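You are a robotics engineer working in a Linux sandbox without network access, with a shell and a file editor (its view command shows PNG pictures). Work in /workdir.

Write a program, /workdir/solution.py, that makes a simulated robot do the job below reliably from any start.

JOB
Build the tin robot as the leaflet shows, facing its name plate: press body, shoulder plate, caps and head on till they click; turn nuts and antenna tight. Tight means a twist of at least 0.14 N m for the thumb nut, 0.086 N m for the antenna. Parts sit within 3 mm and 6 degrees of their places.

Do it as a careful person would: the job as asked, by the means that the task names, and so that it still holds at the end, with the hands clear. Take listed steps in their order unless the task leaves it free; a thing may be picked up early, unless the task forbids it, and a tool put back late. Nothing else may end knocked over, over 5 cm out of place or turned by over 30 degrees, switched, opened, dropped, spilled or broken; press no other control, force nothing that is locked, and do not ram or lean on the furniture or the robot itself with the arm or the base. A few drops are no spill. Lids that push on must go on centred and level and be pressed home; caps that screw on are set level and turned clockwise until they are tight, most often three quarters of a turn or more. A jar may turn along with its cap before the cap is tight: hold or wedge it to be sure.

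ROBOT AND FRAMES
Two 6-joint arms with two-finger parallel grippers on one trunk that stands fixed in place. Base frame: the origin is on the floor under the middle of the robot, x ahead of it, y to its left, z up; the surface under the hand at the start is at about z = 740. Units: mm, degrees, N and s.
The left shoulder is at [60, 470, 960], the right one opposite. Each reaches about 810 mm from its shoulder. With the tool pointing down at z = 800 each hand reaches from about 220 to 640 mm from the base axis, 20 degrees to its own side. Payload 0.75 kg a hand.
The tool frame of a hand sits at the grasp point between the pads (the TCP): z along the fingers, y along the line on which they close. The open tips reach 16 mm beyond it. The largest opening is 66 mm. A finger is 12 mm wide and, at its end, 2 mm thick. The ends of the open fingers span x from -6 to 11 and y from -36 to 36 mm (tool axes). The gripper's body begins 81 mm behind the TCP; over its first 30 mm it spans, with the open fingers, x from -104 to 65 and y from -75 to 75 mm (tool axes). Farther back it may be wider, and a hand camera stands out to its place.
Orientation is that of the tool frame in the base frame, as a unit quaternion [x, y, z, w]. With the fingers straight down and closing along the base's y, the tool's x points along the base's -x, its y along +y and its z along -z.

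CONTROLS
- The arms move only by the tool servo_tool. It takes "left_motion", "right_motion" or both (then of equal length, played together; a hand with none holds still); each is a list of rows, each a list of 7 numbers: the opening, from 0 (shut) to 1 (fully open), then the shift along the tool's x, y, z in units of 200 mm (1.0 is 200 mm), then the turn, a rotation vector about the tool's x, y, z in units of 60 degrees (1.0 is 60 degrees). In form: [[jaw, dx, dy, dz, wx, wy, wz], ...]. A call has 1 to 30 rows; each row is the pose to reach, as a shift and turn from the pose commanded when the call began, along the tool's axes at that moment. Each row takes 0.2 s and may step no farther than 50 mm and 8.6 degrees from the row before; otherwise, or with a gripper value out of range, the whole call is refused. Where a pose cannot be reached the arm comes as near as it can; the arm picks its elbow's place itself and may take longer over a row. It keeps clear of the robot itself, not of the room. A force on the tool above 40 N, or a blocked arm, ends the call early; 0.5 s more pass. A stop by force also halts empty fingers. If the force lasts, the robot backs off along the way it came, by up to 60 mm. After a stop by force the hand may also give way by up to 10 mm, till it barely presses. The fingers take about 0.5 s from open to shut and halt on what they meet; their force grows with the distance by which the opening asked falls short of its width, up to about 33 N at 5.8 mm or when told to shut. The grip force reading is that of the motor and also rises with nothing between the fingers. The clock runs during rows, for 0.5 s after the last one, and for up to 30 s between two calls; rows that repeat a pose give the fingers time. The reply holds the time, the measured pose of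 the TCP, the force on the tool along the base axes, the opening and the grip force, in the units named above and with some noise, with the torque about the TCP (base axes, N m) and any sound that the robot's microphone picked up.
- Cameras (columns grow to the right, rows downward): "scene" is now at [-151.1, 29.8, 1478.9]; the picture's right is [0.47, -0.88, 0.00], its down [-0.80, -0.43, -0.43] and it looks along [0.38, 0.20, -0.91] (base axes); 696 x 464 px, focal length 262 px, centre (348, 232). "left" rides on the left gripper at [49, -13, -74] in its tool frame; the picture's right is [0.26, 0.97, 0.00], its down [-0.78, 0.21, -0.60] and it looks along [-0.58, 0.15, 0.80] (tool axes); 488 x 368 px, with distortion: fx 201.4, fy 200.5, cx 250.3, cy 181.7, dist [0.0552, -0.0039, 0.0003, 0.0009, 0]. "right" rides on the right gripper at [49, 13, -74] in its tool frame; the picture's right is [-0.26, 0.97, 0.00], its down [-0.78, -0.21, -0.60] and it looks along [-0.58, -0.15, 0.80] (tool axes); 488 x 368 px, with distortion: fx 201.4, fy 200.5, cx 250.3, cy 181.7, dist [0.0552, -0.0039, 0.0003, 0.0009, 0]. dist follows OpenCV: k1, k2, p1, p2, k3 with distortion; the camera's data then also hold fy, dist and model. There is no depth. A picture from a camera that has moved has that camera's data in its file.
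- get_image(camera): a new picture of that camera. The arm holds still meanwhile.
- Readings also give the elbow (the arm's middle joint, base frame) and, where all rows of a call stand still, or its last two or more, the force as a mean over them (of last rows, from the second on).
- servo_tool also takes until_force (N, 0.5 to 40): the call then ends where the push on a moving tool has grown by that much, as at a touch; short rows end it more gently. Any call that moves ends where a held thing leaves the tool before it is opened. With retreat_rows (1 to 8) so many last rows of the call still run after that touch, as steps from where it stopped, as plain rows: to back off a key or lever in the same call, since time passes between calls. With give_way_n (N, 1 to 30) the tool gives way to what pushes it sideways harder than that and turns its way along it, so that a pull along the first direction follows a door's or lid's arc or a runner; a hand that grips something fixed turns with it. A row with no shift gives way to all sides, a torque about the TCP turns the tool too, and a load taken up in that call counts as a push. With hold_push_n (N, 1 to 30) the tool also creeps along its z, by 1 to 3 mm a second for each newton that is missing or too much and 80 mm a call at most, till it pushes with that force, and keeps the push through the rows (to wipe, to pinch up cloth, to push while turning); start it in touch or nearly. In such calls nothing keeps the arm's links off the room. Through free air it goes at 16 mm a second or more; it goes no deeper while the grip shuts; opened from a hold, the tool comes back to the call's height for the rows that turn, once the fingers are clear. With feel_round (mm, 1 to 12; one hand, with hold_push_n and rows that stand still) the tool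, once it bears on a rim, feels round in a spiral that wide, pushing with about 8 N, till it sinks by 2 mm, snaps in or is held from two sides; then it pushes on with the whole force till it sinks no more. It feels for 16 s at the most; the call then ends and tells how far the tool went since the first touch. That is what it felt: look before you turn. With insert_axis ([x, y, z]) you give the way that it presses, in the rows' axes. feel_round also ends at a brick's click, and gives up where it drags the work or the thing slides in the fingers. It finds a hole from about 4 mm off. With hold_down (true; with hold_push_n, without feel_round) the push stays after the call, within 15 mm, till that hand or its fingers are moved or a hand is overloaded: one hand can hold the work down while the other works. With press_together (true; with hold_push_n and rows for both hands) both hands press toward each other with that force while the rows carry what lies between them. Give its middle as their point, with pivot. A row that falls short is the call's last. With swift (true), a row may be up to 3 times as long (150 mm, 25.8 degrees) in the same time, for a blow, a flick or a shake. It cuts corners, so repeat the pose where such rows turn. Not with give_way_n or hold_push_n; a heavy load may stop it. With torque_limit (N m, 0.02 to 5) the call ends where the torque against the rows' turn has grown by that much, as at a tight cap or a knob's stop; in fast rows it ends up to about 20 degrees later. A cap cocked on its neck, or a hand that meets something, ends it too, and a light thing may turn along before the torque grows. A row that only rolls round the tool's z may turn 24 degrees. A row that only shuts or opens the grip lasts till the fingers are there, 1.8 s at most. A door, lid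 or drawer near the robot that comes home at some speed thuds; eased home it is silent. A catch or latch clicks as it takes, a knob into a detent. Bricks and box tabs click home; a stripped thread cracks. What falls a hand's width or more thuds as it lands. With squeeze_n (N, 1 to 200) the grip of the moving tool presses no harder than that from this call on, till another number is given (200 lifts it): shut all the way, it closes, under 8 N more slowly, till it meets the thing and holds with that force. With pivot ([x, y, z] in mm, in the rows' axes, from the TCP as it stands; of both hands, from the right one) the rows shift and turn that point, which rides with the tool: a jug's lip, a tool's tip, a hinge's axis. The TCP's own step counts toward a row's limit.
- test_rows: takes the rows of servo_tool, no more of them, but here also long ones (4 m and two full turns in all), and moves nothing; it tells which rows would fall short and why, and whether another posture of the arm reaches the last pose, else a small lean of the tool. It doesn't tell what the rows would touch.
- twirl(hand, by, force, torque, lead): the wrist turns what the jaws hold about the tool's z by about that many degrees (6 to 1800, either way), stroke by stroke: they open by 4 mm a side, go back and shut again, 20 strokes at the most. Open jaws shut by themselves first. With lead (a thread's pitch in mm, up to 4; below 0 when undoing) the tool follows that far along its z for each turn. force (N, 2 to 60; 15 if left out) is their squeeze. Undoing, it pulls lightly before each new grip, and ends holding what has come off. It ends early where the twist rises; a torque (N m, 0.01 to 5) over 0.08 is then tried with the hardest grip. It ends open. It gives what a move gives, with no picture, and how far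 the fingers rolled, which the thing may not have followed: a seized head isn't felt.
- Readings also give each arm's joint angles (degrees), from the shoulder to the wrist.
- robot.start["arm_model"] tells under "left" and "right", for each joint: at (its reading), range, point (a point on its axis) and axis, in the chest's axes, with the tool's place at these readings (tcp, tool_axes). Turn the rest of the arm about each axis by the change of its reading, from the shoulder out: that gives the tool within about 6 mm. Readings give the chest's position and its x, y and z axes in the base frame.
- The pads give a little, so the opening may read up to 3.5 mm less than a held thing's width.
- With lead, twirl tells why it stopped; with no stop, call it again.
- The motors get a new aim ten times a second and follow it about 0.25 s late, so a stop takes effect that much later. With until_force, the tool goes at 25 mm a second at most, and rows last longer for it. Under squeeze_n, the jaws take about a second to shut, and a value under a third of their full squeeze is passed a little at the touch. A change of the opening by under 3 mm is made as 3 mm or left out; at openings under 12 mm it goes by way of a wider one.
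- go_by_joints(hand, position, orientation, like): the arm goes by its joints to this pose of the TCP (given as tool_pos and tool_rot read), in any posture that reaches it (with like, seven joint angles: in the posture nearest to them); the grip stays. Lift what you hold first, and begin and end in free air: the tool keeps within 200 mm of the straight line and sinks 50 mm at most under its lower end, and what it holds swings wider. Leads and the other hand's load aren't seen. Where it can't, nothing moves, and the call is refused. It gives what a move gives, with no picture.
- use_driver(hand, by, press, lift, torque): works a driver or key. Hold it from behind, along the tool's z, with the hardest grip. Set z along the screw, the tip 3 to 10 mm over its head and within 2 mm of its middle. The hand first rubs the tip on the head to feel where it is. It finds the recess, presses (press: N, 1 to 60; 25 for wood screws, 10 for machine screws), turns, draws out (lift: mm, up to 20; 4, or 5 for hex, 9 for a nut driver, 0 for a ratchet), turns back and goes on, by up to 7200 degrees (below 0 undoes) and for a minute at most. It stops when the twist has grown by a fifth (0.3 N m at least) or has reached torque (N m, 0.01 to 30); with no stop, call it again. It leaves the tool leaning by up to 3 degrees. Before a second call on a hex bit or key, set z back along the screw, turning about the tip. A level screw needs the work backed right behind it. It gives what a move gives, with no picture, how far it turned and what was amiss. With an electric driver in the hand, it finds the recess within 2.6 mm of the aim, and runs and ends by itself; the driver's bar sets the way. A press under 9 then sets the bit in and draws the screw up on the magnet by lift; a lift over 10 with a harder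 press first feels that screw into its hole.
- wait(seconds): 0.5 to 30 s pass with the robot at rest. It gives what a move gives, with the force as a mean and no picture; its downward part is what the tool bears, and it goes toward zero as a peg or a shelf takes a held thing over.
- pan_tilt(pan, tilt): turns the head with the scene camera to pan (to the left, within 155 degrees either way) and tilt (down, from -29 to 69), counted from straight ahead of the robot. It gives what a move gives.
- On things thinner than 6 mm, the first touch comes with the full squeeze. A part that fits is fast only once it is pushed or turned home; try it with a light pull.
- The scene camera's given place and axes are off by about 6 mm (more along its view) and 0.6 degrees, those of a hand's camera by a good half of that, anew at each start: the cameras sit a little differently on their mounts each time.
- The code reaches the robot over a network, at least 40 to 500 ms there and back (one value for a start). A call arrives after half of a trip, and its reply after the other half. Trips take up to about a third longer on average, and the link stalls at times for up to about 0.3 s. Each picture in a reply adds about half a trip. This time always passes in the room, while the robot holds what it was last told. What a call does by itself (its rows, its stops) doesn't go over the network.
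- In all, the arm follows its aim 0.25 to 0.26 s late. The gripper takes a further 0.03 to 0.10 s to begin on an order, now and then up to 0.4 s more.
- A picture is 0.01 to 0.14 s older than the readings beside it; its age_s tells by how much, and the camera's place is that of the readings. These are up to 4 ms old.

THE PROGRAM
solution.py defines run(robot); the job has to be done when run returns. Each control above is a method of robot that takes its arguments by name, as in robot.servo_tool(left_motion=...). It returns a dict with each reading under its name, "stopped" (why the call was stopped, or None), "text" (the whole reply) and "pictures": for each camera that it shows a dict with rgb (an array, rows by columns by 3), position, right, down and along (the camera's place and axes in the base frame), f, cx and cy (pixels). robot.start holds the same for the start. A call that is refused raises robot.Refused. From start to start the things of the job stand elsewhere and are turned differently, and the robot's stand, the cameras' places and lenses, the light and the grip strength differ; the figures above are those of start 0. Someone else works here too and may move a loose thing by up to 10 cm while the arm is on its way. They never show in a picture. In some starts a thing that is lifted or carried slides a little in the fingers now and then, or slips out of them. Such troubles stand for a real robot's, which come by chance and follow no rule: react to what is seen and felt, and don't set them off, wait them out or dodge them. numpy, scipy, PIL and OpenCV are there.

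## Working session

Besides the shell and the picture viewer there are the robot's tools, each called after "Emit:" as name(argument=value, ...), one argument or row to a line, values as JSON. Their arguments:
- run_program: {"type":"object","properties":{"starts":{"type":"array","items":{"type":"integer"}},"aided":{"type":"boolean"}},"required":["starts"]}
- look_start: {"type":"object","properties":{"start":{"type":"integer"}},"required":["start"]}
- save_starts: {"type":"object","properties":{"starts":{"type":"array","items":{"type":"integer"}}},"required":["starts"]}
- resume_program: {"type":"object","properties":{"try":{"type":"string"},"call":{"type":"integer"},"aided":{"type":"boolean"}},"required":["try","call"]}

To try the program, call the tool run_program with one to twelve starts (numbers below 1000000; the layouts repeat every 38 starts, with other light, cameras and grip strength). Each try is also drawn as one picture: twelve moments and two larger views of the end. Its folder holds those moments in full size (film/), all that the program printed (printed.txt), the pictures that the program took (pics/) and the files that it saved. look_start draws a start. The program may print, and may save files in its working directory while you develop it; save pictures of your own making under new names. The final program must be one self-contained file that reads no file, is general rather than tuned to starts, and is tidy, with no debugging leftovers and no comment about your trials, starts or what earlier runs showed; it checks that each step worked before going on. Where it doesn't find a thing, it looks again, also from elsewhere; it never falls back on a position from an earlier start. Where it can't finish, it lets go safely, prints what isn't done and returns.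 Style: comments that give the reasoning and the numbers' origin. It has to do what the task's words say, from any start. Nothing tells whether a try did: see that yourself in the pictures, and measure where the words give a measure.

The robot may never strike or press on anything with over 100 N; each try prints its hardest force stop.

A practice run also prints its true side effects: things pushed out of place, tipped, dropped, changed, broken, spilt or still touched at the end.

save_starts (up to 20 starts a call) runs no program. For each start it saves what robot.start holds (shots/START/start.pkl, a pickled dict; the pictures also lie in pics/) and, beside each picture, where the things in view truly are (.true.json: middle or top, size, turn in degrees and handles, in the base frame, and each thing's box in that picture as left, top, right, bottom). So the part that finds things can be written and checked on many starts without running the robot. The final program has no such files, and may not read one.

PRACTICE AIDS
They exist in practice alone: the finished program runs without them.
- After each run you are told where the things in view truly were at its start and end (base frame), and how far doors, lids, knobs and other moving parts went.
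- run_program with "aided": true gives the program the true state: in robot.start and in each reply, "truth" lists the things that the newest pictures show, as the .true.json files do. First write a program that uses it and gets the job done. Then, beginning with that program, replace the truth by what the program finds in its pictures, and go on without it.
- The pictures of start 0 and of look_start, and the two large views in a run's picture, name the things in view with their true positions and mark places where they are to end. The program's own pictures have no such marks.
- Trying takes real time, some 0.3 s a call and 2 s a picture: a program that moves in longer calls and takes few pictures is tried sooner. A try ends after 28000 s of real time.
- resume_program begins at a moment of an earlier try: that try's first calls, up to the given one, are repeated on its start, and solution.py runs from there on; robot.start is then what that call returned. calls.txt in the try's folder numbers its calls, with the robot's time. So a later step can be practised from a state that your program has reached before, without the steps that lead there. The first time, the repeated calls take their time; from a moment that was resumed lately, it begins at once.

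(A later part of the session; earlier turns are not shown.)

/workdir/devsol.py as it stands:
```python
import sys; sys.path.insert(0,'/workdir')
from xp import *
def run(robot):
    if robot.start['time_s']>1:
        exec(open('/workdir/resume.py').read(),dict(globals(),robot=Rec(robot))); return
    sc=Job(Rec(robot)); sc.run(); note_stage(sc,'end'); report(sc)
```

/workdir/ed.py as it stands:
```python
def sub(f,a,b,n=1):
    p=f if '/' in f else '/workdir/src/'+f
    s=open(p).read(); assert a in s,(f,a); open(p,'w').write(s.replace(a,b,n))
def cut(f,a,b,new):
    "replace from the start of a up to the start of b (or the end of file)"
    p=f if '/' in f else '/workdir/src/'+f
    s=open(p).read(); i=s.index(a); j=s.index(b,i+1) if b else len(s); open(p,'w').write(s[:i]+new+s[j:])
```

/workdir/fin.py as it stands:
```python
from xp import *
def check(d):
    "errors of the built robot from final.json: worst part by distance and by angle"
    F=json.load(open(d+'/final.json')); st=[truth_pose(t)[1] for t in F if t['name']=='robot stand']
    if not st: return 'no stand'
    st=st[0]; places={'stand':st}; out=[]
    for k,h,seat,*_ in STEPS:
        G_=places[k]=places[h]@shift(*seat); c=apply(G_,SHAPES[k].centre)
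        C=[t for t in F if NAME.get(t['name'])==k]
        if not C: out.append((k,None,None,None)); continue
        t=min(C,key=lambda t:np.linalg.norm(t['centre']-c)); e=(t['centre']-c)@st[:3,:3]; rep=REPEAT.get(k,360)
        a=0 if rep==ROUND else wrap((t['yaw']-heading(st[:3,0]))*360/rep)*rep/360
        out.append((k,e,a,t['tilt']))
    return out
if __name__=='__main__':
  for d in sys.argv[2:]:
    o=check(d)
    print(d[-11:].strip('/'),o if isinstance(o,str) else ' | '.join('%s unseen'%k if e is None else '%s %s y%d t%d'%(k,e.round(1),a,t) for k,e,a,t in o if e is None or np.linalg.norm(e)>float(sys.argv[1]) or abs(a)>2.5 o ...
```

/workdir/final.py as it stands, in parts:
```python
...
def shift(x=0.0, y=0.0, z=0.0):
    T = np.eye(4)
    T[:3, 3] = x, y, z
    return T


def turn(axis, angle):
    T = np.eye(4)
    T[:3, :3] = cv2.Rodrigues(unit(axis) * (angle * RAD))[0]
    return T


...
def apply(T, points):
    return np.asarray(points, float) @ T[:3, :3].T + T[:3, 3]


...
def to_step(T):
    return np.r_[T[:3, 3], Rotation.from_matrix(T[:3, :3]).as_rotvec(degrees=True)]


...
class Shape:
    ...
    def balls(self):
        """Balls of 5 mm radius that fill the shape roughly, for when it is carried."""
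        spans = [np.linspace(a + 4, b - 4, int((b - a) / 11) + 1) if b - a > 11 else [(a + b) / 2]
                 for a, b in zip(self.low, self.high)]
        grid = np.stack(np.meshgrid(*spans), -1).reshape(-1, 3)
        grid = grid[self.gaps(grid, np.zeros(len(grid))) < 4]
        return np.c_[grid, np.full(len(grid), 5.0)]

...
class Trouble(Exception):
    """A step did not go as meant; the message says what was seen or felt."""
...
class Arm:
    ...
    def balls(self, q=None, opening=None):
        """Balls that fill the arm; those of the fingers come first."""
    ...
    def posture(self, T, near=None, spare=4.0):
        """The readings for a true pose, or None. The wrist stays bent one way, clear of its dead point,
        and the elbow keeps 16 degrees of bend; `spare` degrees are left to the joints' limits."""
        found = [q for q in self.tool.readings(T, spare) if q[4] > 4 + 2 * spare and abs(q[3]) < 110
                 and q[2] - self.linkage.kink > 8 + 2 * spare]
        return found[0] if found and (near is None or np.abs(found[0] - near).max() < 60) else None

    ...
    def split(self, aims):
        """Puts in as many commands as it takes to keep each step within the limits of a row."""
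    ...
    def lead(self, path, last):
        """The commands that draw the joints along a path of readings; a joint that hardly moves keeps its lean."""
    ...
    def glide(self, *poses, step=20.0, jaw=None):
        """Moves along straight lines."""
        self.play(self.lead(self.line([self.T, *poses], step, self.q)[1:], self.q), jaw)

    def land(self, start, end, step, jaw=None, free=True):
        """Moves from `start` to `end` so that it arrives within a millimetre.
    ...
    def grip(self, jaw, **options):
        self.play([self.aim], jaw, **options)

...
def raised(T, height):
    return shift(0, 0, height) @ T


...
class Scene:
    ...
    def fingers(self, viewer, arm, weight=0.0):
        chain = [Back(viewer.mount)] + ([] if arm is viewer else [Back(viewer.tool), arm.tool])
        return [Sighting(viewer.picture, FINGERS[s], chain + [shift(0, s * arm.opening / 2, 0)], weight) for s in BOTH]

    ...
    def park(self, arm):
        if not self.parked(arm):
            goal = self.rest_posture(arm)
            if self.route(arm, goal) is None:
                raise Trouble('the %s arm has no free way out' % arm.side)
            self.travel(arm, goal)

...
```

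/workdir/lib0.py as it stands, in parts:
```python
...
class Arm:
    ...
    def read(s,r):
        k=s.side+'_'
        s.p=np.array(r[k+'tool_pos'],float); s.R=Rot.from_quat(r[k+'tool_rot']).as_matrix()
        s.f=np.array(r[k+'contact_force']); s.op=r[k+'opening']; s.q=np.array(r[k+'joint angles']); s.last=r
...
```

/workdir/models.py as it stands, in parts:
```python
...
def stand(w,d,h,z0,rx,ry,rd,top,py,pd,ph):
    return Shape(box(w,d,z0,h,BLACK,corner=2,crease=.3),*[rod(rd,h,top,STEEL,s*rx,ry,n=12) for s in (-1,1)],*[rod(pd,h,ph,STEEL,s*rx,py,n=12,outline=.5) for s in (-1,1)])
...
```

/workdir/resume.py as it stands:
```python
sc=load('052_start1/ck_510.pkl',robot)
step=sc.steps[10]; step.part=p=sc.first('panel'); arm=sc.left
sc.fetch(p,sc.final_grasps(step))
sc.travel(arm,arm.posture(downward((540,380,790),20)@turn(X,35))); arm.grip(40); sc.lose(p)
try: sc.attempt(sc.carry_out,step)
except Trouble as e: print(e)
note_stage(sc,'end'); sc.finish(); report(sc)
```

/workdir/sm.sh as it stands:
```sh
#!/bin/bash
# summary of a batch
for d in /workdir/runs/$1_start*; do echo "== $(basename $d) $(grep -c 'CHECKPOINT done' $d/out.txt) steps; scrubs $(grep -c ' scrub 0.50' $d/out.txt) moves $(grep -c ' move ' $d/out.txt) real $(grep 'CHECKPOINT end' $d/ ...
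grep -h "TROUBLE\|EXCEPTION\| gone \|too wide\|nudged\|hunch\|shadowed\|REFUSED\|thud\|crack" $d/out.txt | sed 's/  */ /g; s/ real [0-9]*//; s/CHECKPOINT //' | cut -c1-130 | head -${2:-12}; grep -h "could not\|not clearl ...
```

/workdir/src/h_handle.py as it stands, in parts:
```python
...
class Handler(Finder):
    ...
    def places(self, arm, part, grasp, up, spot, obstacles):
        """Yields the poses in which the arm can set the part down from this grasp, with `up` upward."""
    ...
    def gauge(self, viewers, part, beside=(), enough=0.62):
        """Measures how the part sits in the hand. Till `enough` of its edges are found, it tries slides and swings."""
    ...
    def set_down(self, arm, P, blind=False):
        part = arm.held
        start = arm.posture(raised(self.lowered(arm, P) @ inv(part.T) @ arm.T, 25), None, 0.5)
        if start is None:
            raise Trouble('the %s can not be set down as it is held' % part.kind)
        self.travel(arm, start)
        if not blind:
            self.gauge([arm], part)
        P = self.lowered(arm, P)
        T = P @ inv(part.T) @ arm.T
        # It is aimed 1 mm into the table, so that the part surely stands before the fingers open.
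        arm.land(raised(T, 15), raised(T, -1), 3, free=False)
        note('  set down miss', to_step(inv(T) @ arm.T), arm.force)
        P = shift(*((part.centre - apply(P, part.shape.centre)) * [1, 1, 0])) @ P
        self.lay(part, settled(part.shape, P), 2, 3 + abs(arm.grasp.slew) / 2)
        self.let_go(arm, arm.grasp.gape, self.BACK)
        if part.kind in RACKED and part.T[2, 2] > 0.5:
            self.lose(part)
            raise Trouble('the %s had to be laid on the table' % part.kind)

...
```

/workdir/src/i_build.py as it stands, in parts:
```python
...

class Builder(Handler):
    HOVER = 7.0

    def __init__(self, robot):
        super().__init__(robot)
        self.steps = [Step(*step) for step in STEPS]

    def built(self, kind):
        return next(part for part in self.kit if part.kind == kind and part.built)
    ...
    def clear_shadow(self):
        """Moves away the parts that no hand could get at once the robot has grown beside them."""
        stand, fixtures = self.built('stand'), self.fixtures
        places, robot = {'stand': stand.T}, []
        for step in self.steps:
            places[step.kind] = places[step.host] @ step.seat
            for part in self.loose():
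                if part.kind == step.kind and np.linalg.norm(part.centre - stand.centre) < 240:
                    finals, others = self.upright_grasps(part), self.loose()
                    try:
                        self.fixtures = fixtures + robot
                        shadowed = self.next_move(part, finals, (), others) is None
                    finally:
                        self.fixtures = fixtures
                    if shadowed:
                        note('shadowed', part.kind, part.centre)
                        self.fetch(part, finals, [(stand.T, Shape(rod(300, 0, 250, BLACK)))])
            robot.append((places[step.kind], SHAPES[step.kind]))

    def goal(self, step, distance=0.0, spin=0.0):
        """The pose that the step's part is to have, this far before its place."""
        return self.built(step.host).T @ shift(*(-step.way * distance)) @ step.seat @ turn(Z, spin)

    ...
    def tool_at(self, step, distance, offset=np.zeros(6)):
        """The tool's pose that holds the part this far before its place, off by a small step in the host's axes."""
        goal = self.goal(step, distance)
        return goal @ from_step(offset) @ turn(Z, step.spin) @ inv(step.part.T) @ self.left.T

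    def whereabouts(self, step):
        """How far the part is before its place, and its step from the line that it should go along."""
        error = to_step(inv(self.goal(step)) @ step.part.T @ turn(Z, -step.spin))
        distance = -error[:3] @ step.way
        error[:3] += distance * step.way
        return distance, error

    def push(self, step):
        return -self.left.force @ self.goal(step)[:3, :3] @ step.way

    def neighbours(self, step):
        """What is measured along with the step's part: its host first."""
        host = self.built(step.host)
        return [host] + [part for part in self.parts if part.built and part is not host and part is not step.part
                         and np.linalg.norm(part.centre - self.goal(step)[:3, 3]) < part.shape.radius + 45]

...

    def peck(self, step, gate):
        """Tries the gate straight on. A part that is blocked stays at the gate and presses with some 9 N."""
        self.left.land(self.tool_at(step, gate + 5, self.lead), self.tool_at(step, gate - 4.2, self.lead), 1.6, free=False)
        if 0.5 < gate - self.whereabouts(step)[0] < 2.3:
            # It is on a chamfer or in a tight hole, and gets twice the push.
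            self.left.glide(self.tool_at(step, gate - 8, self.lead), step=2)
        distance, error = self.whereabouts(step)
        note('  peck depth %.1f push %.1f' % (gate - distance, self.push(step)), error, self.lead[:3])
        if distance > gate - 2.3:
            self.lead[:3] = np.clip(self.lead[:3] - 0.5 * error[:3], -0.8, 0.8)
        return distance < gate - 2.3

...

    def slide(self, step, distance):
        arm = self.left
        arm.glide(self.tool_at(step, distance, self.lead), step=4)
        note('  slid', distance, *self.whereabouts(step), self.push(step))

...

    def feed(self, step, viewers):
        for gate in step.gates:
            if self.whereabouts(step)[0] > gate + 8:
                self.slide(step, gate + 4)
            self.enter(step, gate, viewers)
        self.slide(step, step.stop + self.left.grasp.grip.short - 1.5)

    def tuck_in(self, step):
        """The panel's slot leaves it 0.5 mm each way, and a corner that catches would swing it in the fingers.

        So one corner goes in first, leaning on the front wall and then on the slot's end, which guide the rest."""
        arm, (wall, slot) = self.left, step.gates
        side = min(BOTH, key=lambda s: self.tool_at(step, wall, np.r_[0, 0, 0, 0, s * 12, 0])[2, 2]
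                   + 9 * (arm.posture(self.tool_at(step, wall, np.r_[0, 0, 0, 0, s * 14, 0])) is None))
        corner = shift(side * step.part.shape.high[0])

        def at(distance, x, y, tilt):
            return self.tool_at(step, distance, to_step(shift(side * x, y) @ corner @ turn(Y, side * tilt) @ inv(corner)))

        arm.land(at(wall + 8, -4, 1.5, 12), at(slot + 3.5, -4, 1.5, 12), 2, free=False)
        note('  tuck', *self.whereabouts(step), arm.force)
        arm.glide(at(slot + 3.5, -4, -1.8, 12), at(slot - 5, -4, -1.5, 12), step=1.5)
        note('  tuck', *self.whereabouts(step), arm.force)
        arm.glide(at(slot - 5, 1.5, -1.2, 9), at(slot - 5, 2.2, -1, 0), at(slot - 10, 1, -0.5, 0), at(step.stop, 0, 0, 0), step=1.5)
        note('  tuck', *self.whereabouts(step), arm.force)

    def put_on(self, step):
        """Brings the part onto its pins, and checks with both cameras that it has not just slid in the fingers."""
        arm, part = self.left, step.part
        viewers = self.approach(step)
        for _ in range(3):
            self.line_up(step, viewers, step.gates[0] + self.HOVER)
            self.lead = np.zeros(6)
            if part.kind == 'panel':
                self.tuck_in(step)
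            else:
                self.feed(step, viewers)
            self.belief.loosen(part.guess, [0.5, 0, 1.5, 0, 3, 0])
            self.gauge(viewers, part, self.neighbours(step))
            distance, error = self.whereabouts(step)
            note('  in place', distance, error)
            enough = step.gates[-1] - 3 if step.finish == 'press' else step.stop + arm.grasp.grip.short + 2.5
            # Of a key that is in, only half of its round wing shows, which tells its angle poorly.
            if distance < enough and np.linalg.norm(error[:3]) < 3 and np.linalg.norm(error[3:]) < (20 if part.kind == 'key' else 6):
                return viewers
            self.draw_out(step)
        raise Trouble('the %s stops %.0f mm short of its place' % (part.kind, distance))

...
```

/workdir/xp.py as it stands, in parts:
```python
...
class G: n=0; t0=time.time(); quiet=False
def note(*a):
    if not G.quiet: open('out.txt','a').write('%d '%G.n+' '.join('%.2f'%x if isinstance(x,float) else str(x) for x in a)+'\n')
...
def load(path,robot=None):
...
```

Emit:
run_program(
  starts=[0,1,2],
  aided=true,
)

```text
start 0: the program ran to its end; ended at 113 s after 86 calls; force stops 0; side effects: none; picture: runs/058_start0/film.png
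truly, at the start (base frame, mm): robot stand middle [496.0, 127.0, 790.0], turned 49.0 degrees; robot foot middle [300.0, 320.0, 748.0], turned -51.0 degrees; robot leg middle [343.0, 3.0, 763.0], turned -14.0 degrees; robot foot middle [555.0, 260.0, 748.0], turned -166.0 degrees; robot leg middle [470.0, 261.0, 763.0], turned 135.0 degrees; hip plate middle [373.0, 565.0, 745.0], turned 111.0 degrees; spring motor middle [377.0, 466.0, 757.0], turned 111.0 degrees; chest panel middle [578.0, 450.0, 761.0], turned -87.0 degrees; winding key middle [582.0, 376.0, 763.0], turned -87.0 degrees; robot arm middle [412.0, -134.0, 748.0], turned 71.0 degrees; robot arm middle [283.0, -153.0, 748.0], turned 163.0 degrees; neck ring middle [313.0, -52.0, 745.0], turned -49.0 degrees; crown disc middle [562.0, -118.0, 745.0], turned 82.0 degrees; thumb nut middle [534.0, 606.0, 747.0], turned 100.0 degrees; robot body middle [456.0, 381.0, 768.0], turned 177.0 degrees; shoulder plate middle [337.0, 145.0, 758.0], turned 123.0 degrees
truly, at the end (base frame, mm): robot stand middle [496.0, 127.0, 790.0], turned 49.0 degrees; robot foot middle [300.0, 320.0, 748.0], turned -51.0 degrees; robot leg middle [343.0, 3.0, 763.0], turned -14.0 degrees; robot foot middle [555.0, 260.0, 748.0], turned -166.0 degrees; robot leg middle [470.0, 261.0, 763.0], turned 135.0 degrees; hip plate middle [373.0, 565.0, 745.0], turned 111.0 degrees; spring motor middle [377.0, 466.0, 757.0], turned 111.0 degrees; chest panel middle [578.0, 450.0, 761.0], turned -87.0 degrees; winding key middle [582.0, 376.0, 763.0], turned -87.0 degrees; robot arm middle [412.0, -134.0, 748.0], turned 71.0 degrees; robot arm middle [283.0, -153.0, 748.0], turned 163.0 degrees; neck ring middle [313.0, -52.0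, 745.0], turned -49.0 degrees; crown disc middle [562.0, -118.0, 745.0], turned 82.0 degrees; thumb nut middle [534.0, 606.0, 747.0], turned 100.0 degrees; robot body middle [456.0, 381.0, 768.0], turned 177.0 degrees; shoulder plate middle [337.0, 145.0, 758.0], turned 123.0 degrees

start 1: the program ran to its end; ended at 119 s after 86 calls; force stops 0; side effects: none; picture: runs/058_start1/film.png
truly, at the start (base frame, mm): robot stand middle [489.0, 116.0, 790.0], turned -177.0 degrees; robot foot middle [393.0, 305.0, 748.0], turned -141.0 degrees; robot leg middle [586.0, 477.0, 763.0], turned -105.0 degrees; robot foot middle [474.0, 220.0, 748.0], turned 0.0 degrees; robot leg middle [605.0, 87.0, 763.0], turned 138.0 degrees; hip plate middle [367.0, 602.0, 745.0], turned 95.0 degrees; spring motor middle [568.0, 559.0, 757.0], turned -65.0 degrees; chest panel middle [642.0, 342.0, 761.0], turned -81.0 degrees; winding key middle [654.0, 269.0, 763.0], turned -81.0 degrees; robot arm middle [515.0, -204.0, 748.0], turned 7.0 degrees; robot arm middle [432.0, -275.0, 748.0], turned -129.0 degrees; neck ring middle [302.0, 112.0, 745.0], turned -15.0 degrees; crown disc middle [695.0, -225.0, 745.0], turned -131.0 degrees; thumb nut middle [359.0, 518.0, 747.0], turned 39.0 degrees; thumb nut middle [635.0, 161.0, 747.0], turned 78.0 degrees; robot body middle [392.0, 399.0, 768.0], turned 173.0 degrees
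truly, at the end (base frame, mm): robot stand middle [489.0, 116.0, 790.0], turned -177.0 degrees; robot foot middle [393.0, 305.0, 748.0], turned -141.0 degrees; robot leg middle [586.0, 477.0, 763.0], turned -105.0 degrees; robot foot middle [474.0, 220.0, 748.0], turned 0.0 degrees; robot leg middle [605.0, 87.0, 763.0], turned 138.0 degrees; hip plate middle [367.0, 602.0, 745.0], turned 95.0 degrees; spring motor middle [568.0, 559.0, 757.0], turned -65.0 degrees; chest panel middle [642.0, 342.0, 761.0], turned -81.0 degrees; winding key middle [654.0, 269.0, 763.0], turned -81.0 degrees; robot arm middle [515.0, -204.0, 748.0], turned 7.0 degrees; robot arm middle [432.0, -275.0, 748.0], turned -129.0 degrees; neck ring middle [302.0, 112.0, 745.0], turned -15.0 degrees; crown disc middle [695.0, -225.0, 745.0], turned -131.0 degrees; thumb nut middle [359.0, 518.0, 747.0], turned 39.0 degrees; thumb nut middle [635.0, 161.0, 747.0], turned 78.0 degrees; robot body middle [392.0, 399.0, 768.0], turned 173.0 degrees

start 2: the program ran to its end; ended at 120 s after 86 calls; force stops 0; side effects: none; picture: runs/058_start2/film.png
truly, at the start (base frame, mm): robot stand middle [475.0, 29.0, 790.0], turned -95.0 degrees; robot foot middle [521.0, 264.0, 748.0], turned -156.0 degrees; robot leg middle [671.0, 47.0, 763.0], turned -9.0 degrees; robot foot middle [592.0, 347.0, 748.0], turned -48.0 degrees; robot leg middle [516.0, 180.0, 763.0], turned -92.0 degrees; hip plate middle [430.0, 351.0, 745.0], turned -161.0 degrees; spring motor middle [699.0, 303.0, 757.0], turned 168.0 degrees; chest panel middle [604.0, 251.0, 761.0], turned -82.0 degrees; winding key middle [615.0, 177.0, 763.0], turned -82.0 degrees; robot arm middle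 [568.0, -372.0, 748.0], turned 58.0 degrees; robot arm middle [396.0, -356.0, 748.0], turned -167.0 degrees; neck ring middle [363.0, 76.0, 745.0], turned -170.0 degrees; crown disc middle [485.0, -180.0, 745.0], turned -145.0 degrees; thumb nut middle [605.0, -55.0, 747.0], turned -95.0 degrees; thumb nut middle [333.0, 11.0, 747.0], turned -154.0 degrees; robot body middle [598.0, 529.0, 768.0], turned 73.0 degrees
truly, at the end (base frame, mm): robot stand middle [475.0, 29.0, 790.0], turned -95.0 degrees; robot foot middle [521.0, 264.0, 748.0], turned -156.0 degrees; robot leg middle [671.0, 47.0, 763.0], turned -9.0 degrees; robot foot middle [592.0, 347.0, 748.0], turned -48.0 degrees; robot leg middle [516.0, 180.0, 763.0], turned -92.0 degrees; hip plate middle [430.0, 351.0, 745.0], turned -161.0 degrees; spring motor middle [699.0, 303.0, 757.0], turned 168.0 degrees; chest panel middle [604.0, 251.0, 761.0], turned -82.0 degrees; winding key middle [615.0, 177.0, 763.0], turned -82.0 degrees; robot arm middle [568.0, -372.0, 748.0], turned 58.0 degrees; robot arm middle [396.0, -356.0, 748.0], turned -167.0 degrees; neck ring middle [363.0, 76.0, 745.0], turned -170.0 degrees; crown disc middle [485.0, -180.0, 745.0], turned -145.0 degrees; thumb nut middle [605.0, -55.0, 747.0], turned -95.0 degrees; thumb nut middle [333.0, 11.0, 747.0], turned -154.0 degrees; robot body middle [598.0, 529.0, 768.0], turned 73.0 degrees
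```

```bash
cd /workdir; cp devsol.py solution.py; grep -E "^[0-9]+ (L|C[123]) " runs/058_start1/out.txt | sed -n 9,28p | sed 's/  */ /g'; python - <<'E'
import re,numpy as np
for s in range(3):
    L=open('/workdir/runs/058_start%d/out.txt'%s).read().split('\n')
    for tag in ('L','C1','C2','C3'):
        R=np.array([[float(x) for x in (re.findall(r'\[(.*?)\]',l)[0]+' '+re.findall(r'\[(.*?)\]',l)[1]).split()] for l in L if ' %s '%tag in l][3:])
        print(s,tag,R.mean(0).round(2)[:3],R.std(0).round(2))
    print([l.split()[-1] for l in L if ' W ' in l])
E
```

```text
11 L [ 0.01 -0.16 -0.2 ] [ 0.01 0.08 -0.08 0.02 0.11 -0.22] [ 1. 1. 1. 1. -1. 1.]
12 C1 [-0.1 -1.18 -0.5 ] [ 0.05 -0. 0.1 0.25 -0.13 0.18] [0 0 0 0 0 0]
13 C2 [-0.48 -0.26 -0.8 ] [ 0.01 0.12 -0.02 0.06 0.14 0.1 ] [1 0 0 1 0 1]
14 C3 [ 0.02 1.14 -0. ] [-0. 0.04 -0.07 -0.35 0.09 0.14] [0 0 0 0 0 0]
15 L [-0.02 -1.3 -0.3 ] [ 0.23 -0.09 0.2 -0.16 -0.29 0.18] [ 1. 1. 1. 1. -1. 1.]
16 C1 [-0.49 -0.96 -0.7 ] [-0.01 0.15 -0.09 0.32 0.24 0.1 ] [1 0 0 0 0 1]
17 C2 [0.18 0.83 0.7 ] [-0.06 -0.28 0.3 -0.1 -0.44 0.1 ] [0 1 0 1 0 0]
18 C3 [ 0.66 -0.59 1.4 ] [ 0.06 -0.21 0.04 0.04 -0.2 -0.07] [1 1 1 1 1 0]
19 L [ 0.32 0.13 -0.5 ] [-0.06 0.01 0.08 0.11 -0.22 -0.21] [ 1. 1. 1. 1. -1. 1.]
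20 C1 [-0.03 -0.34 0.1 ] [ 0.04 -0.01 -0. 0.01 0.01 -0.07] [0 0 0 1 0 0]
21 C2 [-0.61 0.28 -1.3 ] [ 0.04 0.17 -0. -0.18 0.13 0.58] [1 0 0 0 0 0]
22 C3 [0.68 0.82 0.7 ] [-0.04 -0.05 -0.06 -0.16 -0.09 0.38] [0 1 0 1 0 1]
23 L [-0.61 -1.61 -0.2 ] [ 0.17 -0.19 0.35 0.09 -0.31 -0.08] [ 1. 1. 1. 1. -1. 1.]
24 C1 [-1.33 -0.4 -2.1 ] [ 0.17 0.17 0.16 -0.28 0.08 0.17] [1 0 1 1 0 0]
25 C2 [1.07 1.9 2.3 ] [-0.26 -0.21 -0.14 0.03 -0.02 -0.04] [0 1 0 1 0 1]
26 C3 [-0.18 1.27 1.1 ] [-0.04 -0.22 0.12 -0.3 -0.07 0.2 ] [1 1 1 1 0 1]
27 L [ 1.51 -0.46 -0.7 ] [ 0.13 0.2 -0.17 -0.17 -0.22 0.2 ] [ 1. 1. 1. 1. -1. 1.]
28 C1 [-0.95 -1.05 -0.7 ] [0.06 0.01 0.12 0.18 0.07 0.22] [1 0 0 0 0 1]
29 C2 [-1.1 1.16 -0.4 ] [-0.06 -0.06 0.18 -0.22 0.05 -0.29] [0 0 0 1 0 0]
30 C3 [-0.09 0.28 1.3 ] [ 0.02 -0.17 0. -0.13 0.07 -0.15] [1 0 1 1 0 1]
0 L [-0.18  0.33 -0.16] [0.55 0.63 0.66 0.1  0.15 0.23 0.05 0.26 0.12]
0 C1 [-0.29  0.31 -0.55] [0.49 0.51 0.79 0.08 0.13 0.15 0.1  0.21 0.17]
0 C2 [0.62 0.16 0.24] [1.18 0.72 1.42 0.12 0.15 0.23 0.09 0.27 0.14]
0 C3 [-0.04  0.33  0.79] [0.78 0.61 0.9  0.1  0.12 0.17 0.14 0.23 0.14]
['-0.03', '0.04', '0.15', '0.22', '0.33', '0.27', '0.37', '0.46', '0.43', '0.40', '0.30', '0.37', '0.42', '0.43', '0.28', '0.18', '0.10', '-0.01', '-0.09', '-0.19', '-0.28', '-0.40', '-0.33', '-0.42', '-0.38', '-0.25', '-0.21', '-0.30']
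1 L [ 0.47 -0.94 -0.59] [0.68 0.76 0.4  0.13 0.16 0.22 0.13 0.17 0.14]
1 C1 [-0.56 -0.54 -0.99] [0.73 0.71 0.87 0.11 0.12 0.17 0.18 0.18 0.16]
1 C2 [-0.32  0.65  0.05] [0.71 0.88 1.02 0.1  0.14 0.17 0.23 0.2  0.25]
1 C3 [-0.09  0.46  0.24] [0.5  0.52 0.8  0.07 0.1  0.1  0.13 0.12 0.18]
['0.32', '0.41', '0.34', '0.38', '0.17', '0.23', '0.20', '0.22', '0.32', '0.29', '0.22', '0.30', '0.33', '0.26', '0.15', '0.05', '-0.05', '-0.16', '-0.25', '-0.34', '-0.44', '-0.46', '-0.45', '-0.43', '-0.41', '-0.42', '-0.40', '-0.40']
2 L [-0.42 -0.34 -0.98] [0.53 0.77 0.5  0.11 0.11 0.17 0.08 0.2  0.14]
2 C1 [-0.28  0.07 -0.31] [0.51 0.55 1.12 0.07 0.11 0.18 0.1  0.21 0.09]
2 C2 [-0.03  0.16 -0.41] [0.57 0.4  0.78 0.06 0.14 0.16 0.11 0.28 0.13]
2 C3 [-0.35  0.2   0.17] [0.4  0.66 0.75 0.08 0.12 0.09 0.13 0.19 0.08]
['-0.12', '-0.01', '0.09', '0.18', '0.26', '0.35', '0.29', '0.38', '0.34', '0.44', '0.37', '0.49', '0.33', '0.42', '0.31', '0.21', '0.10', '0.01', '-0.10', '-0.22', '-0.31', '-0.39', '-0.33', '-0.42', '-0.38', '-0.37', '-0.13', '-0.20']
```

```bash
cd /workdir; cp -r src src_bak4; python - <<'E'
from ed import *
f='src/i_build.py'
cut(f,'    def peck(self, step, gate):','    def slide(self, step, distance):','''    def peck(self, step, gate, offset):
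        """Tries the gate straight on. A part that is blocked stays at the gate and presses with some 9 N."""
        self.left.land(self.tool_at(step, gate + 5, offset), self.tool_at(step, gate - 4.2, offset), 1.6, free=False)
        distance, error = self.whereabouts(step)
        note('  peck depth %.1f push %.1f' % (gate - distance, self.push(step)), error, offset[:3])
        if 0.5 < gate - distance < 2.3:
            # It is on a chamfer or in a tight hole, and gets twice the push.
            self.left.glide(self.tool_at(step, gate - 8, offset), step=2)
            note('  twice depth %.1f push %.1f' % (gate - self.whereabouts(step)[0], self.push(step)))
        return self.whereabouts(step)[0] < gate - 2.3, error[:3]

    def enter(self, step, gate, viewers):
        """Gets the hole onto its pin. A blocked peck makes the spots round it less likely; the next goes to the likeliest.

        The cameras are right to some 0.5 mm, seldom worse than 2 mm, and a landing scatters by 0.6 mm."""
        across = np.array([axis for axis in np.eye(3) if not axis @ step.way])
        spots = self.lead[:3] + np.array(list(product(np.linspace(-3, 3, 25), repeat=2))) @ across

        def near(points):
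            return np.exp(-cdist(points, spots, 'sqeuclidean') / 2 / 0.6 ** 2)

        odds, drift = (1.5 + cdist([self.lead[:3]], spots, 'sqeuclidean')[0]) ** -2.5, np.zeros(3)
        for count in range(1, 25):
            self.lead[:3] = spots[np.argmax(near(spots) @ odds)]
            through, spot = self.peck(step, gate, self.lead - np.r_[drift, 0, 0, 0])
            if through:
                return
            odds *= 1 - 0.7 * near([spot])[0]
            drift += 0.3 * np.clip(spot - self.lead[:3], -1.5, 1.5)
            if count % 6 == 0:
                # The pecks may have shifted the part in the fingers.
                self.left.glide(self.tool_at(step, gate + 4), step=4)
                self.gauge(viewers, step.part, self.neighbours(step))
        raise Trouble('the %s does not go in' % step.kind)

''')
cut(f,'    def feed(self, step, viewers):','    def put_on(self, step):','''    def feed(self, step, viewers):
        for gate in step.gates:
            if self.whereabouts(step)[0] > gate + 8:
                self.slide(step, gate + 4)
            if not (step.kind == 'motor' and gate == step.gates[-1] and self.tuck_motor(step)):
                self.enter(step, gate, viewers)
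        self.slide(step, step.stop + self.left.grasp.grip.short - 1.5)

    def corner_first(self, step, slope):
        """Returns a function for the tool's pose with the part tilted onto one of its front corners.

        That corner is the one which leaves the arm the most room; x counts toward its side."""
        def poses(side):
            corner = shift(side * step.part.shape.high[0], step.part.shape.low[1])
            return lambda distance, x, y, share: self.tool_at(step, distance, to_step(
                shift(side * x, y) @ corner @ turn(Y, side * share * slope[1]) @ turn(X, share * slope[0]) @ inv(corner)))

        return min(map(poses, BOTH), key=lambda at: at(step.gates[0], 0, 0, 1)[2, 2]
                   + 9 * (self.left.posture(at(step.gates[0], 0, 0, 1.2)) is None))

    def tuck_motor(self, step):
        """The motor's pocket is square-edged and narrower than a landing's scatter. So a corner of the motor dips
        3 mm into it and slides to the pocket's corner, whose walls guide the rest. Returns whether it went in."""
        arm, gate, at = self.left, step.gates[-1], self.corner_first(step, (7, 5))
        for _ in range(3):
            arm.land(at(gate + 5, -3, 3, 1), at(gate - 3.5, -3, 3, 1), 2, free=False)
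            note('  tuck', *self.whereabouts(step), arm.force)
            arm.glide(at(gate - 4, 3, -3, 1), at(gate - 5, 3, -3, 0), at(gate - 9, 1, -1, 0), step=1.5)
            note('  tuck', *self.whereabouts(step), arm.force)
            if self.whereabouts(step)[0] < gate - 3:
                return True
        return False

    def tuck_panel(self, step):
        """The panel's slot leaves it 0.5 mm each way, and a corner that catches would swing it in the fingers.

        So one corner goes in first, leaning on the front wall and then on the slot's end, which guide the rest."""
        arm, (wall, slot), at = self.left, step.gates, self.corner_first(step, (0, 12))
        arm.land(at(wall + 8, -4, 1.5, 1), at(slot + 3.5, -4, 1.5, 1), 2, free=False)
        note('  tuck', *self.whereabouts(step), arm.force)
        arm.glide(at(slot + 3.5, -4, -1.8, 1), at(slot - 5, -4, -1.5, 1), step=1.5)
        note('  tuck', *self.whereabouts(step), arm.force)
        arm.glide(at(slot - 5, 1.5, -1.2, 0.75), at(slot - 5, 2.2, -1, 0), at(slot - 10, 1, -0.5, 0), at(step.stop, 0, 0, 0), step=1.5)
        note('  tuck', *self.whereabouts(step), arm.force)

''')
sub(f,'self.tuck_in(step)','self.tuck_panel(step)')
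E
python - <<'E'
import os; os.chdir('/workdir')
from xp import *
G.quiet=True
sc=load('056_start13/ck_468.pkl'); st=sc.steps[8]; st.spin=0
at=sc.corner_first(st,(7,5))
T=at(16.4,0,0,1); P=inv(sc.goal(st))@T@inv(sc.left.T)@st.part.T
print(apply(P,[(x*17.6,y*12.65,0) for x in BOTH for y in BOTH]))
E
grep -n "out of reach" runs/056_start13/out.txt | cut -c1-330 | head
```

```text
[[-17.6  -12.65  16.41]
 [-17.87  12.46  19.48]
 [ 17.47 -12.65  19.48]
 [ 17.2   12.46  22.55]]
597:636   >> servo_tool left hand out of reach, approached as far as the arm can: row 3 (row 3: the arm would meet the other arm; short by 10.0 mm and 1.0 degrees)
598:636 CHECKPOINT TROUBLE the left arm was stopped: left hand out of reach, approached as far as the arm can real 2331
599:638   >> servo_tool right hand out of reach, approached as far as the arm can: row 1 (row 1: the arm would meet the other arm; short by 20.0 mm and 2.0 degrees)
600:638 CHECKPOINT TROUBLE the right arm was stopped: right hand out of reach, approached as far as the arm can real 2334
646:700   >> servo_tool left hand out of reach, approached as far as the arm can: row 28 (row 28: the arm would meet the other arm; short by 4.0 mm and 0.0 degrees)
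647:700 CHECKPOINT TROUBLE the left arm was stopped: left hand out of reach, approached as far as the arm can real 2698
```

```bash
cd /workdir; sed -n '588,606p;640,650p' runs/056_start13/out.txt | cut -c1-170; python - <<'E'
import os; os.chdir('/workdir')
from xp import *
G.quiet=True
for ck in (636,638,700):
    sc=load('056_start13/ck_%d.pkl'%ck); a,b=sc.left.balls(),sc.right.balls()
    D=cdist(a[:,:3],b[:,:3])-a[:,3:]-b[:,3]; i,j=np.unravel_index(D.argmin(),D.shape)
    print(ck,D.min(),i,j,len(a),a[i],b[j],sc.left.q,sc.right.q,sc.left.T[:3,3],sc.right.T[:3,3])
E
```

```text
624   scrub 0.50 depth 0.1 push 2.4 [ 0.13 -1.12  0.   -0.37  0.14 -0.04] [-4.2  4.2  2.4]
625   scrub 1.00 depth 0.1 push 2.0 [ 0.07 -4.    0.   -0.28  0.02  0.31] [-3.2  3.1  2. ]
626   scrub 1.50 depth 0.2 push -2.4 [ 0.67 -2.94  0.   -0.42  0.49  0.21] [ 4.7 -5.  -2.4]
627   scrub 2.00 depth 0.3 push 3.3 [ 0.91 -1.62  0.   -0.47  0.1   0.99] [-3.8  4.8  3.3]
628   scrub 2.50 depth 0.4 push 2.3 [-1.46 -3.67  0.   -0.13  0.11  1.1 ] [-5.1  4.9  2.3]
629   scrub 3.00 depth 0.2 push 0.9 [ 1.82 -3.88  0.   -0.61  0.42  1.69] [ 4.5 -4.7  0.9]
632     fit lr motor 0.70/146 body 0.80/268 stand 0.83/128 leg 0.51/5 leg 0.69/7 hip 0.83/44 nut 0.00/0 nut 0.00/0 jump 1.0
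632   in hand [-0.09  0.16 -0.36 -1.54  0.15 -0.49] 35.00
632 CHECKPOINT TROUBLE the motor does not go in real 2301
636   >> servo_tool left hand out of reach, approached as far as the arm can: row 3 (row 3: the arm would meet the other arm; short by 10.0 mm and 1.0 degrees)
636 CHECKPOINT TROUBLE the left arm was stopped: left hand out of reach, approached as far as the arm can real 2331
638   >> servo_tool right hand out of reach, approached as far as the arm can: row 1 (row 1: the arm would meet the other arm; short by 20.0 mm and 2.0 degrees)
638 CHECKPOINT TROUBLE the right arm was stopped: right hand out of reach, approached as far as the arm can real 2334
643   set down miss [-0.21 -0.56  0.06 -0.19  0.13  0.22] [1.  0.2 6. ]
646 move motor left [ 0.  0. 30.] 180 0 0 [334.74  89.58 757.1 ] False
650     fit l motor 0.76/100 jump 0.4
651   grasp miss [-0.2  -1.14 -1.32  0.06 -0.1   0.23] [ 1.1 -0.4  2.2] [ 0.09  0.03  0.12  0.04 -0.18  0.08]
654     fit l motor 0.82/113 jump 1.4
654   in hand [ 0.12  0.78 -1.   -0.77 -0.21  0.52] 35.20
692   scrub 2.00 depth 0.2 push 3.4 [ 1.07 -1.86  0.   -0.36  0.04  1.16] [-4.1  5.   3.4]
693   scrub 2.50 depth 0.1 push 2.8 [-1.59 -3.12  0.   -0.13  0.18  1.36] [-5.7  5.   2.8]
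694   scrub 3.00 depth -0.1 push -1.7 [ 3.17 -3.25  0.   -0.47  0.24  1.96] [ 4.9 -3.9 -1.7]
697     fit lr motor 0.71/140 body 0.81/281 stand 0.84/140 leg 0.84/25 leg 0.84/9 hip 0.82/52 nut 0.00/0 nut 0.00/0 jump 1.2
697   in hand [ 0.19  0.34 -0.53 -1.68 -0.31  0.25] 35.00
697 CHECKPOINT TROUBLE the motor does not go in real 2678
700   >> servo_tool left hand out of reach, approached as far as the arm can: row 28 (row 28: the arm would meet the other arm; short by 4.0 mm and 0.0 degrees)
700 CHECKPOINT TROUBLE the left arm was stopped: left hand out of reach, approached as far as the arm can real 2698
705   set down miss [ 0.08 -0.98 -0.04 -0.01  0.16  0.09] [ 1.  -0.4  6. ]
709 CHECKPOINT end real 2718
636 -7.101664589081324 79 70 85 [ 260.92  190.65 1088.56   45.  ] [ 240.12  143.34 1141.38   36.  ] [54.36 34.94 89.49 -3.38 54.05  1.9 ] [ 81.44  44.8   35.78 -22.08  75.99  44.95] [343.26  89.62 801.88] [ 229.89  136.57 1004.3 ]
638 -6.291121594285187 79 70 85 [ 260.76  190.66 1088.35   45.  ] [ 240.25  142.83 1141.95   36.  ] [54.38 34.94 89.57 -3.38 53.97  1.92] [ 81.44  44.81  35.56 -22.1   76.53  44.84] [342.96  89.72 801.48] [ 229.95  135.27 1004.91]
700 -7.684444738567436 78 70 85 [ 279.36  156.85 1066.78   45.  ] [ 248.32   92.26 1082.26   36.  ] [55.07 33.77 90.04 -3.52 55.19  2.13] [ 76.88  29.43  80.62 -35.1   30.53  47.36] [336.26  89.92 808.95] [263.24 110.47 946.65]
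```

```bash
cd /workdir; python - <<'E'
from ed import *
sub('src/h_handle.py','''        part = arm.held
        start = arm.posture(raised(self.lowered''','''        part = arm.held
        self.park(arm.other)
        start = arm.posture(raised(self.lowered''')
f='src/i_build.py'
sub(f,"if part.kind == step.kind and np.linalg.norm(part.centre - stand.centre) < 240:","if part.kind == step.kind:")
sub(f,"robot.append((places[step.kind], SHAPES[step.kind]))","robot.append((places[step.kind], Swollen(SHAPES[step.kind])))")
sub(f,'''class Builder(Handler):''','''class Swollen:
    """A shape with 10 mm to spare round it."""

    def __init__(self, shape):
        self.shape = shape

    def gaps(self, points, radii):
        return self.shape.gaps(points, radii + 10)


class Builder(Handler):''')
E
grep -n "def gaps" -A14 src/a_geom.py; for d in runs/0[3-5]*; do n=$(grep -c "CHECKPOINT held" $d/out.txt 2>/dev/null); [ "${n:-0}" -ge 5 ] && echo "$d held $n calls $(tail -1 $d/out.txt | cut -d' ' -f1) slips: $(grep -B6 'left the tool\|has left the fingers' $d/out.txt | grep -o 'CHECKPOINT.*left the\|held [a-z]* real\|move [a-z]*' | sed 's/CHECKPOINT TROUBLE the//' | tr '\n' ';' | cut -c1-200)"; done
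```

```text
193:    def gaps(self, points, radii):
194-        """How far each ball is from the shape at the least; 30 stands for more."""
195-        gaps = np.full(len(points), 30.0)
196-        outside = np.linalg.norm(np.maximum(np.maximum(self.low - points, points - self.high), 0), axis=1)
197-        near = np.flatnonzero(outside - radii < 30)
198-        if len(near):
199-            heights = points[near] @ self.planes[:, :3].T + self.planes[:, 3]
200-            nearest = np.maximum.reduceat(heights, self.first_planes, axis=1).min(1)
201-            gaps[near] = np.minimum(np.where(outside[near] > 0, np.maximum(nearest, outside[near]), nearest) - radii[near], 30)
202-        return gaps
203-
204-    def edge_weights(self, eye):
205-        facing = self.sides @ np.r_[eye, 1] > 0
206-        return self.weights[:, 0] * (facing[:, 0] != facing[:, 1]) + self.weights[:, 1] * facing.all(1)
207-
runs/051_start0 held 20 calls 910 slips: 
runs/051_start1 held 9 calls 482 slips: 
runs/051_start2 held 5 calls 786 slips:  left arm was stopped: stopped in row 23 (left hand): the held thing left the;
runs/051_start3 held 10 calls 513 slips: 
runs/054_start1 held 20 calls 1110 slips: 
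runs/054_start3 held 20 calls 948 slips: 
runs/054_start5 held 20 calls 945 slips:  left arm was stopped: stopped in row 26 (left hand): the held thing left the;
runs/056_start13 held 12 calls 709 slips: 
runs/056_start21 held 16 calls 721 slips: 
runs/056_start45 held 9 calls 626 slips:  left arm was stopped: stopped in row 24 (left hand): the held thing left the;
```

```bash
cd /workdir; for d in runs/05[146]*; do echo "== $d"; grep -n -B8 "CHECKPOINT TROUBLE.*left the" $d/out.txt | grep " move \|held\|TROUBLE\|done" | cut -c1-140; grep "thud" $d/out.txt | cut -c1-200; grep " gone " $d/out.txt; grep "in hand" $d/out.txt | python -c "
import sys,re
for l in sys.stdin:
    v=[float(x) for x in re.search(r'\[(.*?)\]',l).group(1).split()]
    if abs(v[0])>5 or abs(v[2])>5 or abs(v[4])>8: print('   slide?',l.strip()[:90])
" | head -3; done; ./sm.sh 056 5 | head -30
```

```text
== runs/051_start0
== runs/051_start1
== runs/051_start2
314-143   >> servo_tool stopped in row 23 (left hand): the held thing left the tool; the commanded pose is now the measured one
315:143 CHECKPOINT TROUBLE the left arm was stopped: stopped in row 23 (left hand): the held thing left the tool; the commanded pose is now 
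146 gone stand [472.06  29.88 791.29]
== runs/051_start3
   slide? 445   in hand [ 0.52  0.46 -0.27  1.57  8.07 -0.25] 3.00
   slide? 448   in hand [ 0.5   0.48 -0.59  1.68  8.25 -0.28] 3.00
   slide? 463   in hand [ 0.39  0.51 -0.41  3.59  8.91 -0.21] 3.00
== runs/054_start1
   slide? 406   in hand [ 5.4   0.23 -1.19  0.3  -5.13  0.08] 55.60
== runs/054_start2
189-59 move head right [ 0.   0.  20.3] 180 50 [482.49 -94.62 760.82] [368.06 -93.64 743.61]
192:65 CHECKPOINT TROUBLE the head has left the fingers real 154
203-79   >> servo_tool stopped in row 16 (left hand): the held thing left the tool; the commanded pose is now the measured one
204:79 CHECKPOINT TROUBLE the left arm was stopped: stopped in row 16 (left hand): the held thing left the tool; the commanded pose is now t
82 gone stand [474.84  28.62 791.32]
== runs/054_start3
   slide? 472   in hand [-1.88  0.73 -3.49  3.08 -8.77 -0.13] 3.00
   slide? 677   in hand [ 5.13  2.98  2.42  1.09 -1.   -0.08] 19.20
== runs/054_start5
195-95   >> servo_tool stopped in row 26 (left hand): the held thing left the tool; the commanded pose is now the measured one
196:95 CHECKPOINT TROUBLE the left arm was stopped: stopped in row 26 (left hand): the held thing left the tool; the commanded pose is now t
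98 gone stand [556.    -1.85 791.28]
   slide? 608   in hand [-0.09 -5.88  5.44 -0.59 -0.57 -1.44] 20.00
   slide? 610   in hand [-0.11 -5.99  5.4  -1.22 -0.43 -1.64] 20.00
   slide? 645   in hand [-0.21 -5.78  5.93 -0.92 -0.14 -1.92] 20.00
== runs/056_start13
== runs/056_start21
== runs/056_start40
272-187 CHECKPOINT held leg real 456
273-188   >> servo_tool stopped in row 7 (left hand): the held thing left the tool; the commanded pose is now the measured one
274:188 CHECKPOINT TROUBLE the left arm was stopped: stopped in row 7 (left hand): the held thing left the tool; the commanded pose is now t
   slide? 174   in hand [ 6.23 -2.2  -0.58  0.55 -1.76  0.99] 21.30
   slide? 176   in hand [ 9.99 -3.31 -3.25  0.8  -1.47  2.74] 21.30
== runs/056_start45
571-501 CHECKPOINT TROUBLE the motor does not go in real 1531
572-504   >> servo_tool stopped in row 24 (left hand): the held thing left the tool; the commanded pose is now the measured one
573:504 CHECKPOINT TROUBLE the left arm was stopped: stopped in row 24 (left hand): the held thing left the tool; the commanded pose is now 
== 056_start13 8 steps; scrubs 15 moves 20 real 2718
110 TROUBLE the foot is not where it was
513 TROUBLE the motor does not go in
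573 TROUBLE the motor does not go in
632 TROUBLE the motor does not go in
636 TROUBLE the left arm was stopped: left hand out of reach, approached as far as the arm can
Giving up, as it failed 7 times over. Not done: motor, key, panel, shoulder, arm, arm, cap, cap, rin
056_start13 nut unseen | nut unseen | motor [-119.1   12.9 -111.6] y137 t0 | key [  -4.6 -203.5 -106.8] y-164 t0 | panel [ 103.9 -159.5 -109.1] y-164 t0 | shoulder [-391.5  -22.  -148. ] y-83 t0 | arm [-384.6 -115.1 -160. ] y-64 t0 | arm [-488.6 -115.1 -160. ] y-64 t0 | cap [-120.6 -220.2 -176.7] y0
== 056_start21 16 steps; scrubs 3 moves 26 real 2240
486 nudged key -0.54 [ 0. -0.46 -2.13 0.15 0.35 -0.79] [ 8.1 -4. -3.8]
700 TROUBLE no hand can get at the ring
703 TROUBLE no hand can get at the ring
706 TROUBLE no hand can get at the ring
709 TROUBLE no hand can get at the ring
Giving up, as it failed 7 times over. Not done: ring, head, crown, antenna.
056_start21 leg [-42.7   0.2   0.2] y0 t0 | nut unseen | nut unseen | motor unseen | key [ 0.2 -1.6 -0.8] y-1 t3 | arm [ 2.  -1.5  1. ] y-1 t1 | cap [ 2.2 -0.3  1.3] y0 t0 | ring [ 299.1  -74.5 -160.5] y0 t0 | head [ 111.2 -212.5 -177.5] y-160 t90 | crown [ 141.1 -423.  -208.7] y0 t0 | antenna [ 183
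== 056_start40 3 steps; scrubs 0 moves 7 real 2098
188 TROUBLE the left arm was stopped: stopped in row 7 (left hand): the held thing left the tool; the commanded pose is now the me
291 TROUBLE the leg was not found
369 TROUBLE the leg was not found
459 TROUBLE the leg was not found
563 TROUBLE the leg was not found
Giving up, as it failed 7 times over. Not done: leg, hip, nut, nut, body, motor, key, panel, shoulde
056_start40 leg [-43.8  -1.2   0.2] y0 t0 | hip [-67.  124.2 -78. ] y69 t0 | nut [ 158.2 -165.2  -88.7] y0 t0 | nut [ 114.2 -165.2  -88.7] y0 t0 | body [-99.7 366.8 -90.5] y123 t90 | motor [ 139.5  299.2 -111.6] y-141 t0 | key [ 147.6  154.7 -106.8] y-31 t0 | panel [ 120.2  218.1 -109.1] y-31 t0 | s
== 056_start45 8 steps; scrubs 3 moves 20 real 1845
501 TROUBLE the motor does not go in
504 TROUBLE the left arm was stopped: stopped in row 24 (left hand): the held thing left the tool; the commanded pose is now the m
525 hunch motor [400.7 365.55 757.7 ]
528 TROUBLE the motor is not where it was
547 hunch motor [400.81 365.47 757.7 ]
```

```bash
cd /workdir; awk '$1>=163 && $1<=192' runs/056_start40/out.txt | cut -c1-170; awk '$1>=499 && $1<=505' runs/056_start45/out.txt | cut -c1-170; grep -A9 "^#18[5-8] servo" runs/056_start40/log.txt | grep "^#\|left_opening\|left_tool_pos\|left_gripper_f"; grep -A9 "^#50[2-4] servo" runs/056_start45/log.txt | grep "^#\|left_opening\|left_tool_pos\|left_gripper_f"; awk '$1>=604 && $1<=612' runs/054_start5/out.txt | cut -c1-170
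```

```text
166     fit lr leg 0.73/92 stand 0.75/361 foot 0.74/222 foot 0.72/205 jump 1.4
166 placed leg 0.73 0.24 [ 0.26 -0.56  0.   -0.22 -0.15  0.17]
167 CHECKPOINT done leg real 410
167    truth [[-21.8, 4.8, 31.8, -0.0, -0.0, -98.0]]
168 move leg left [ 0.  0. 36.] 60 -50 0 [671.1   46.87 763.26] [513.62 221.21 741.58]
170     fit l leg 0.65/97 jump 1.2
171   grasp miss [-1.38 -3.31 -1.07  0.04 -0.28  0.46] [-9.9  7.5  3. ] [ 0.21  0.01  0.08 -0.12 -0.13  0.3 ]
174     fit l leg 0.50/78 jump 2.5
174     fit l leg 0.54/77 jump 1.7
174     fit l leg 0.39/94 jump 1.4
174     fit l leg 0.70/82 jump 1.3
174   in hand [ 6.23 -2.2  -0.58  0.55 -1.76  0.99] 21.30
176     fit l leg 0.57/91 jump 3.3
176     fit l leg 0.66/89 jump 1.5
176   in hand [ 9.99 -3.31 -3.25  0.8  -1.47  2.74] 21.30
177   set down miss [ 0.51  1.28  2.25 -0.47 -0.06  0.06] [0.2 0.2 1.8]
179 move leg left [ 0.  0. 36.] 315 0 0 [512.76 222.64 763.25] False
181     fit l leg 0.70/61 jump 0.5
183     fit l leg 0.62/67 jump 0.2
184   grasp miss [ 0.07  0.07  0.22  0.17 -0.23  0.17] [ 0.1 -0.9  1.7] [ 0.19 -0.03  0.17 -0.06 -0.25  0.19]
187     fit l leg 0.61/71 jump 0.6
187     fit l leg 0.60/71 jump 1.5
187     fit l leg 0.62/70 jump 1.6
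187     fit l leg 0.60/69 jump 1.9
187     fit l leg 0.59/68 jump 2.9
187     fit l leg 0.62/69 jump 1.6
187   in hand [-0.18 -0.1   0.99  0.14 -0.19  0.02] 22.40
187 CHECKPOINT held leg real 456
188   >> servo_tool stopped in row 7 (left hand): the held thing left the tool; the commanded pose is now the measured one
188 CHECKPOINT TROUBLE the left arm was stopped: stopped in row 7 (left hand): the held thing left the tool; the commanded pose is now the measured one real 460
501     fit lr motor 0.77/102 body 0.83/268 stand 0.86/69 leg 0.66/29 leg 0.67/29 hip 0.79/127 nut 0.00/0 nut 0.00/0 jump 1.6
501   in hand [-0.07  1.   -4.31  4.1   0.3  -0.04] 35.20
501 CHECKPOINT TROUBLE the motor does not go in real 1531
504   >> servo_tool stopped in row 24 (left hand): the held thing left the tool; the commanded pose is now the measured one
504 CHECKPOINT TROUBLE the left arm was stopped: stopped in row 24 (left hand): the held thing left the tool; the commanded pose is now the measured one real 1541
#185 servo_tool {'left_motion': 1} real 1.6
left_tool_pos: [512.4, 211.5, 788.2]
left_opening: 22.4
left_gripper_force: 33.0
#186 servo_tool {'left_motion': 4} real 2.5
left_tool_pos: [513.1, 210.5, 821.3]
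left_opening: 22.4
left_gripper_force: 33.3
#188 servo_tool {'left_motion': 11} real 4.2
left_tool_pos: [396.3, 157.6, 893.8]
left_opening: 0.0
left_gripper_force: 20.4
#502 servo_tool {'left_motion': 6} real 2.2
left_tool_pos: [369.6, 217.4, 956.2]
left_opening: 35.2
left_gripper_force: 33.4
#503 servo_tool {'right_motion': 1} real 0.7
left_tool_pos: [369.7, 217.4, 956.5]
left_opening: 35.2
left_gripper_force: 32.6
#504 servo_tool {'left_motion': 25} real 6.3
left_tool_pos: [424.8, 356.0, 814.1]
left_opening: 0.0
left_gripper_force: 23.3
604     fit r arm 0.79/90 jump 0.5
605   grasp miss [ 5.25  2.65  5.82  0.15  0.42 -0.69] [-1.7 -1.3  5.8] [ 0.14  0.15 -0.1   0.1  -0.04 -0.07]
608     fit r arm 0.70/97 jump 1.6
608   in hand [-0.09 -5.88  5.44 -0.59 -0.57 -1.44] 20.00
610     fit r arm 0.74/98 jump 0.8
610   in hand [-0.11 -5.99  5.4  -1.22 -0.43 -1.64] 20.00
611   set down miss [-1.46  3.62  0.45 -0.48 -0.21 -0.  ] [ 0.8 -1.1 11.4]
```

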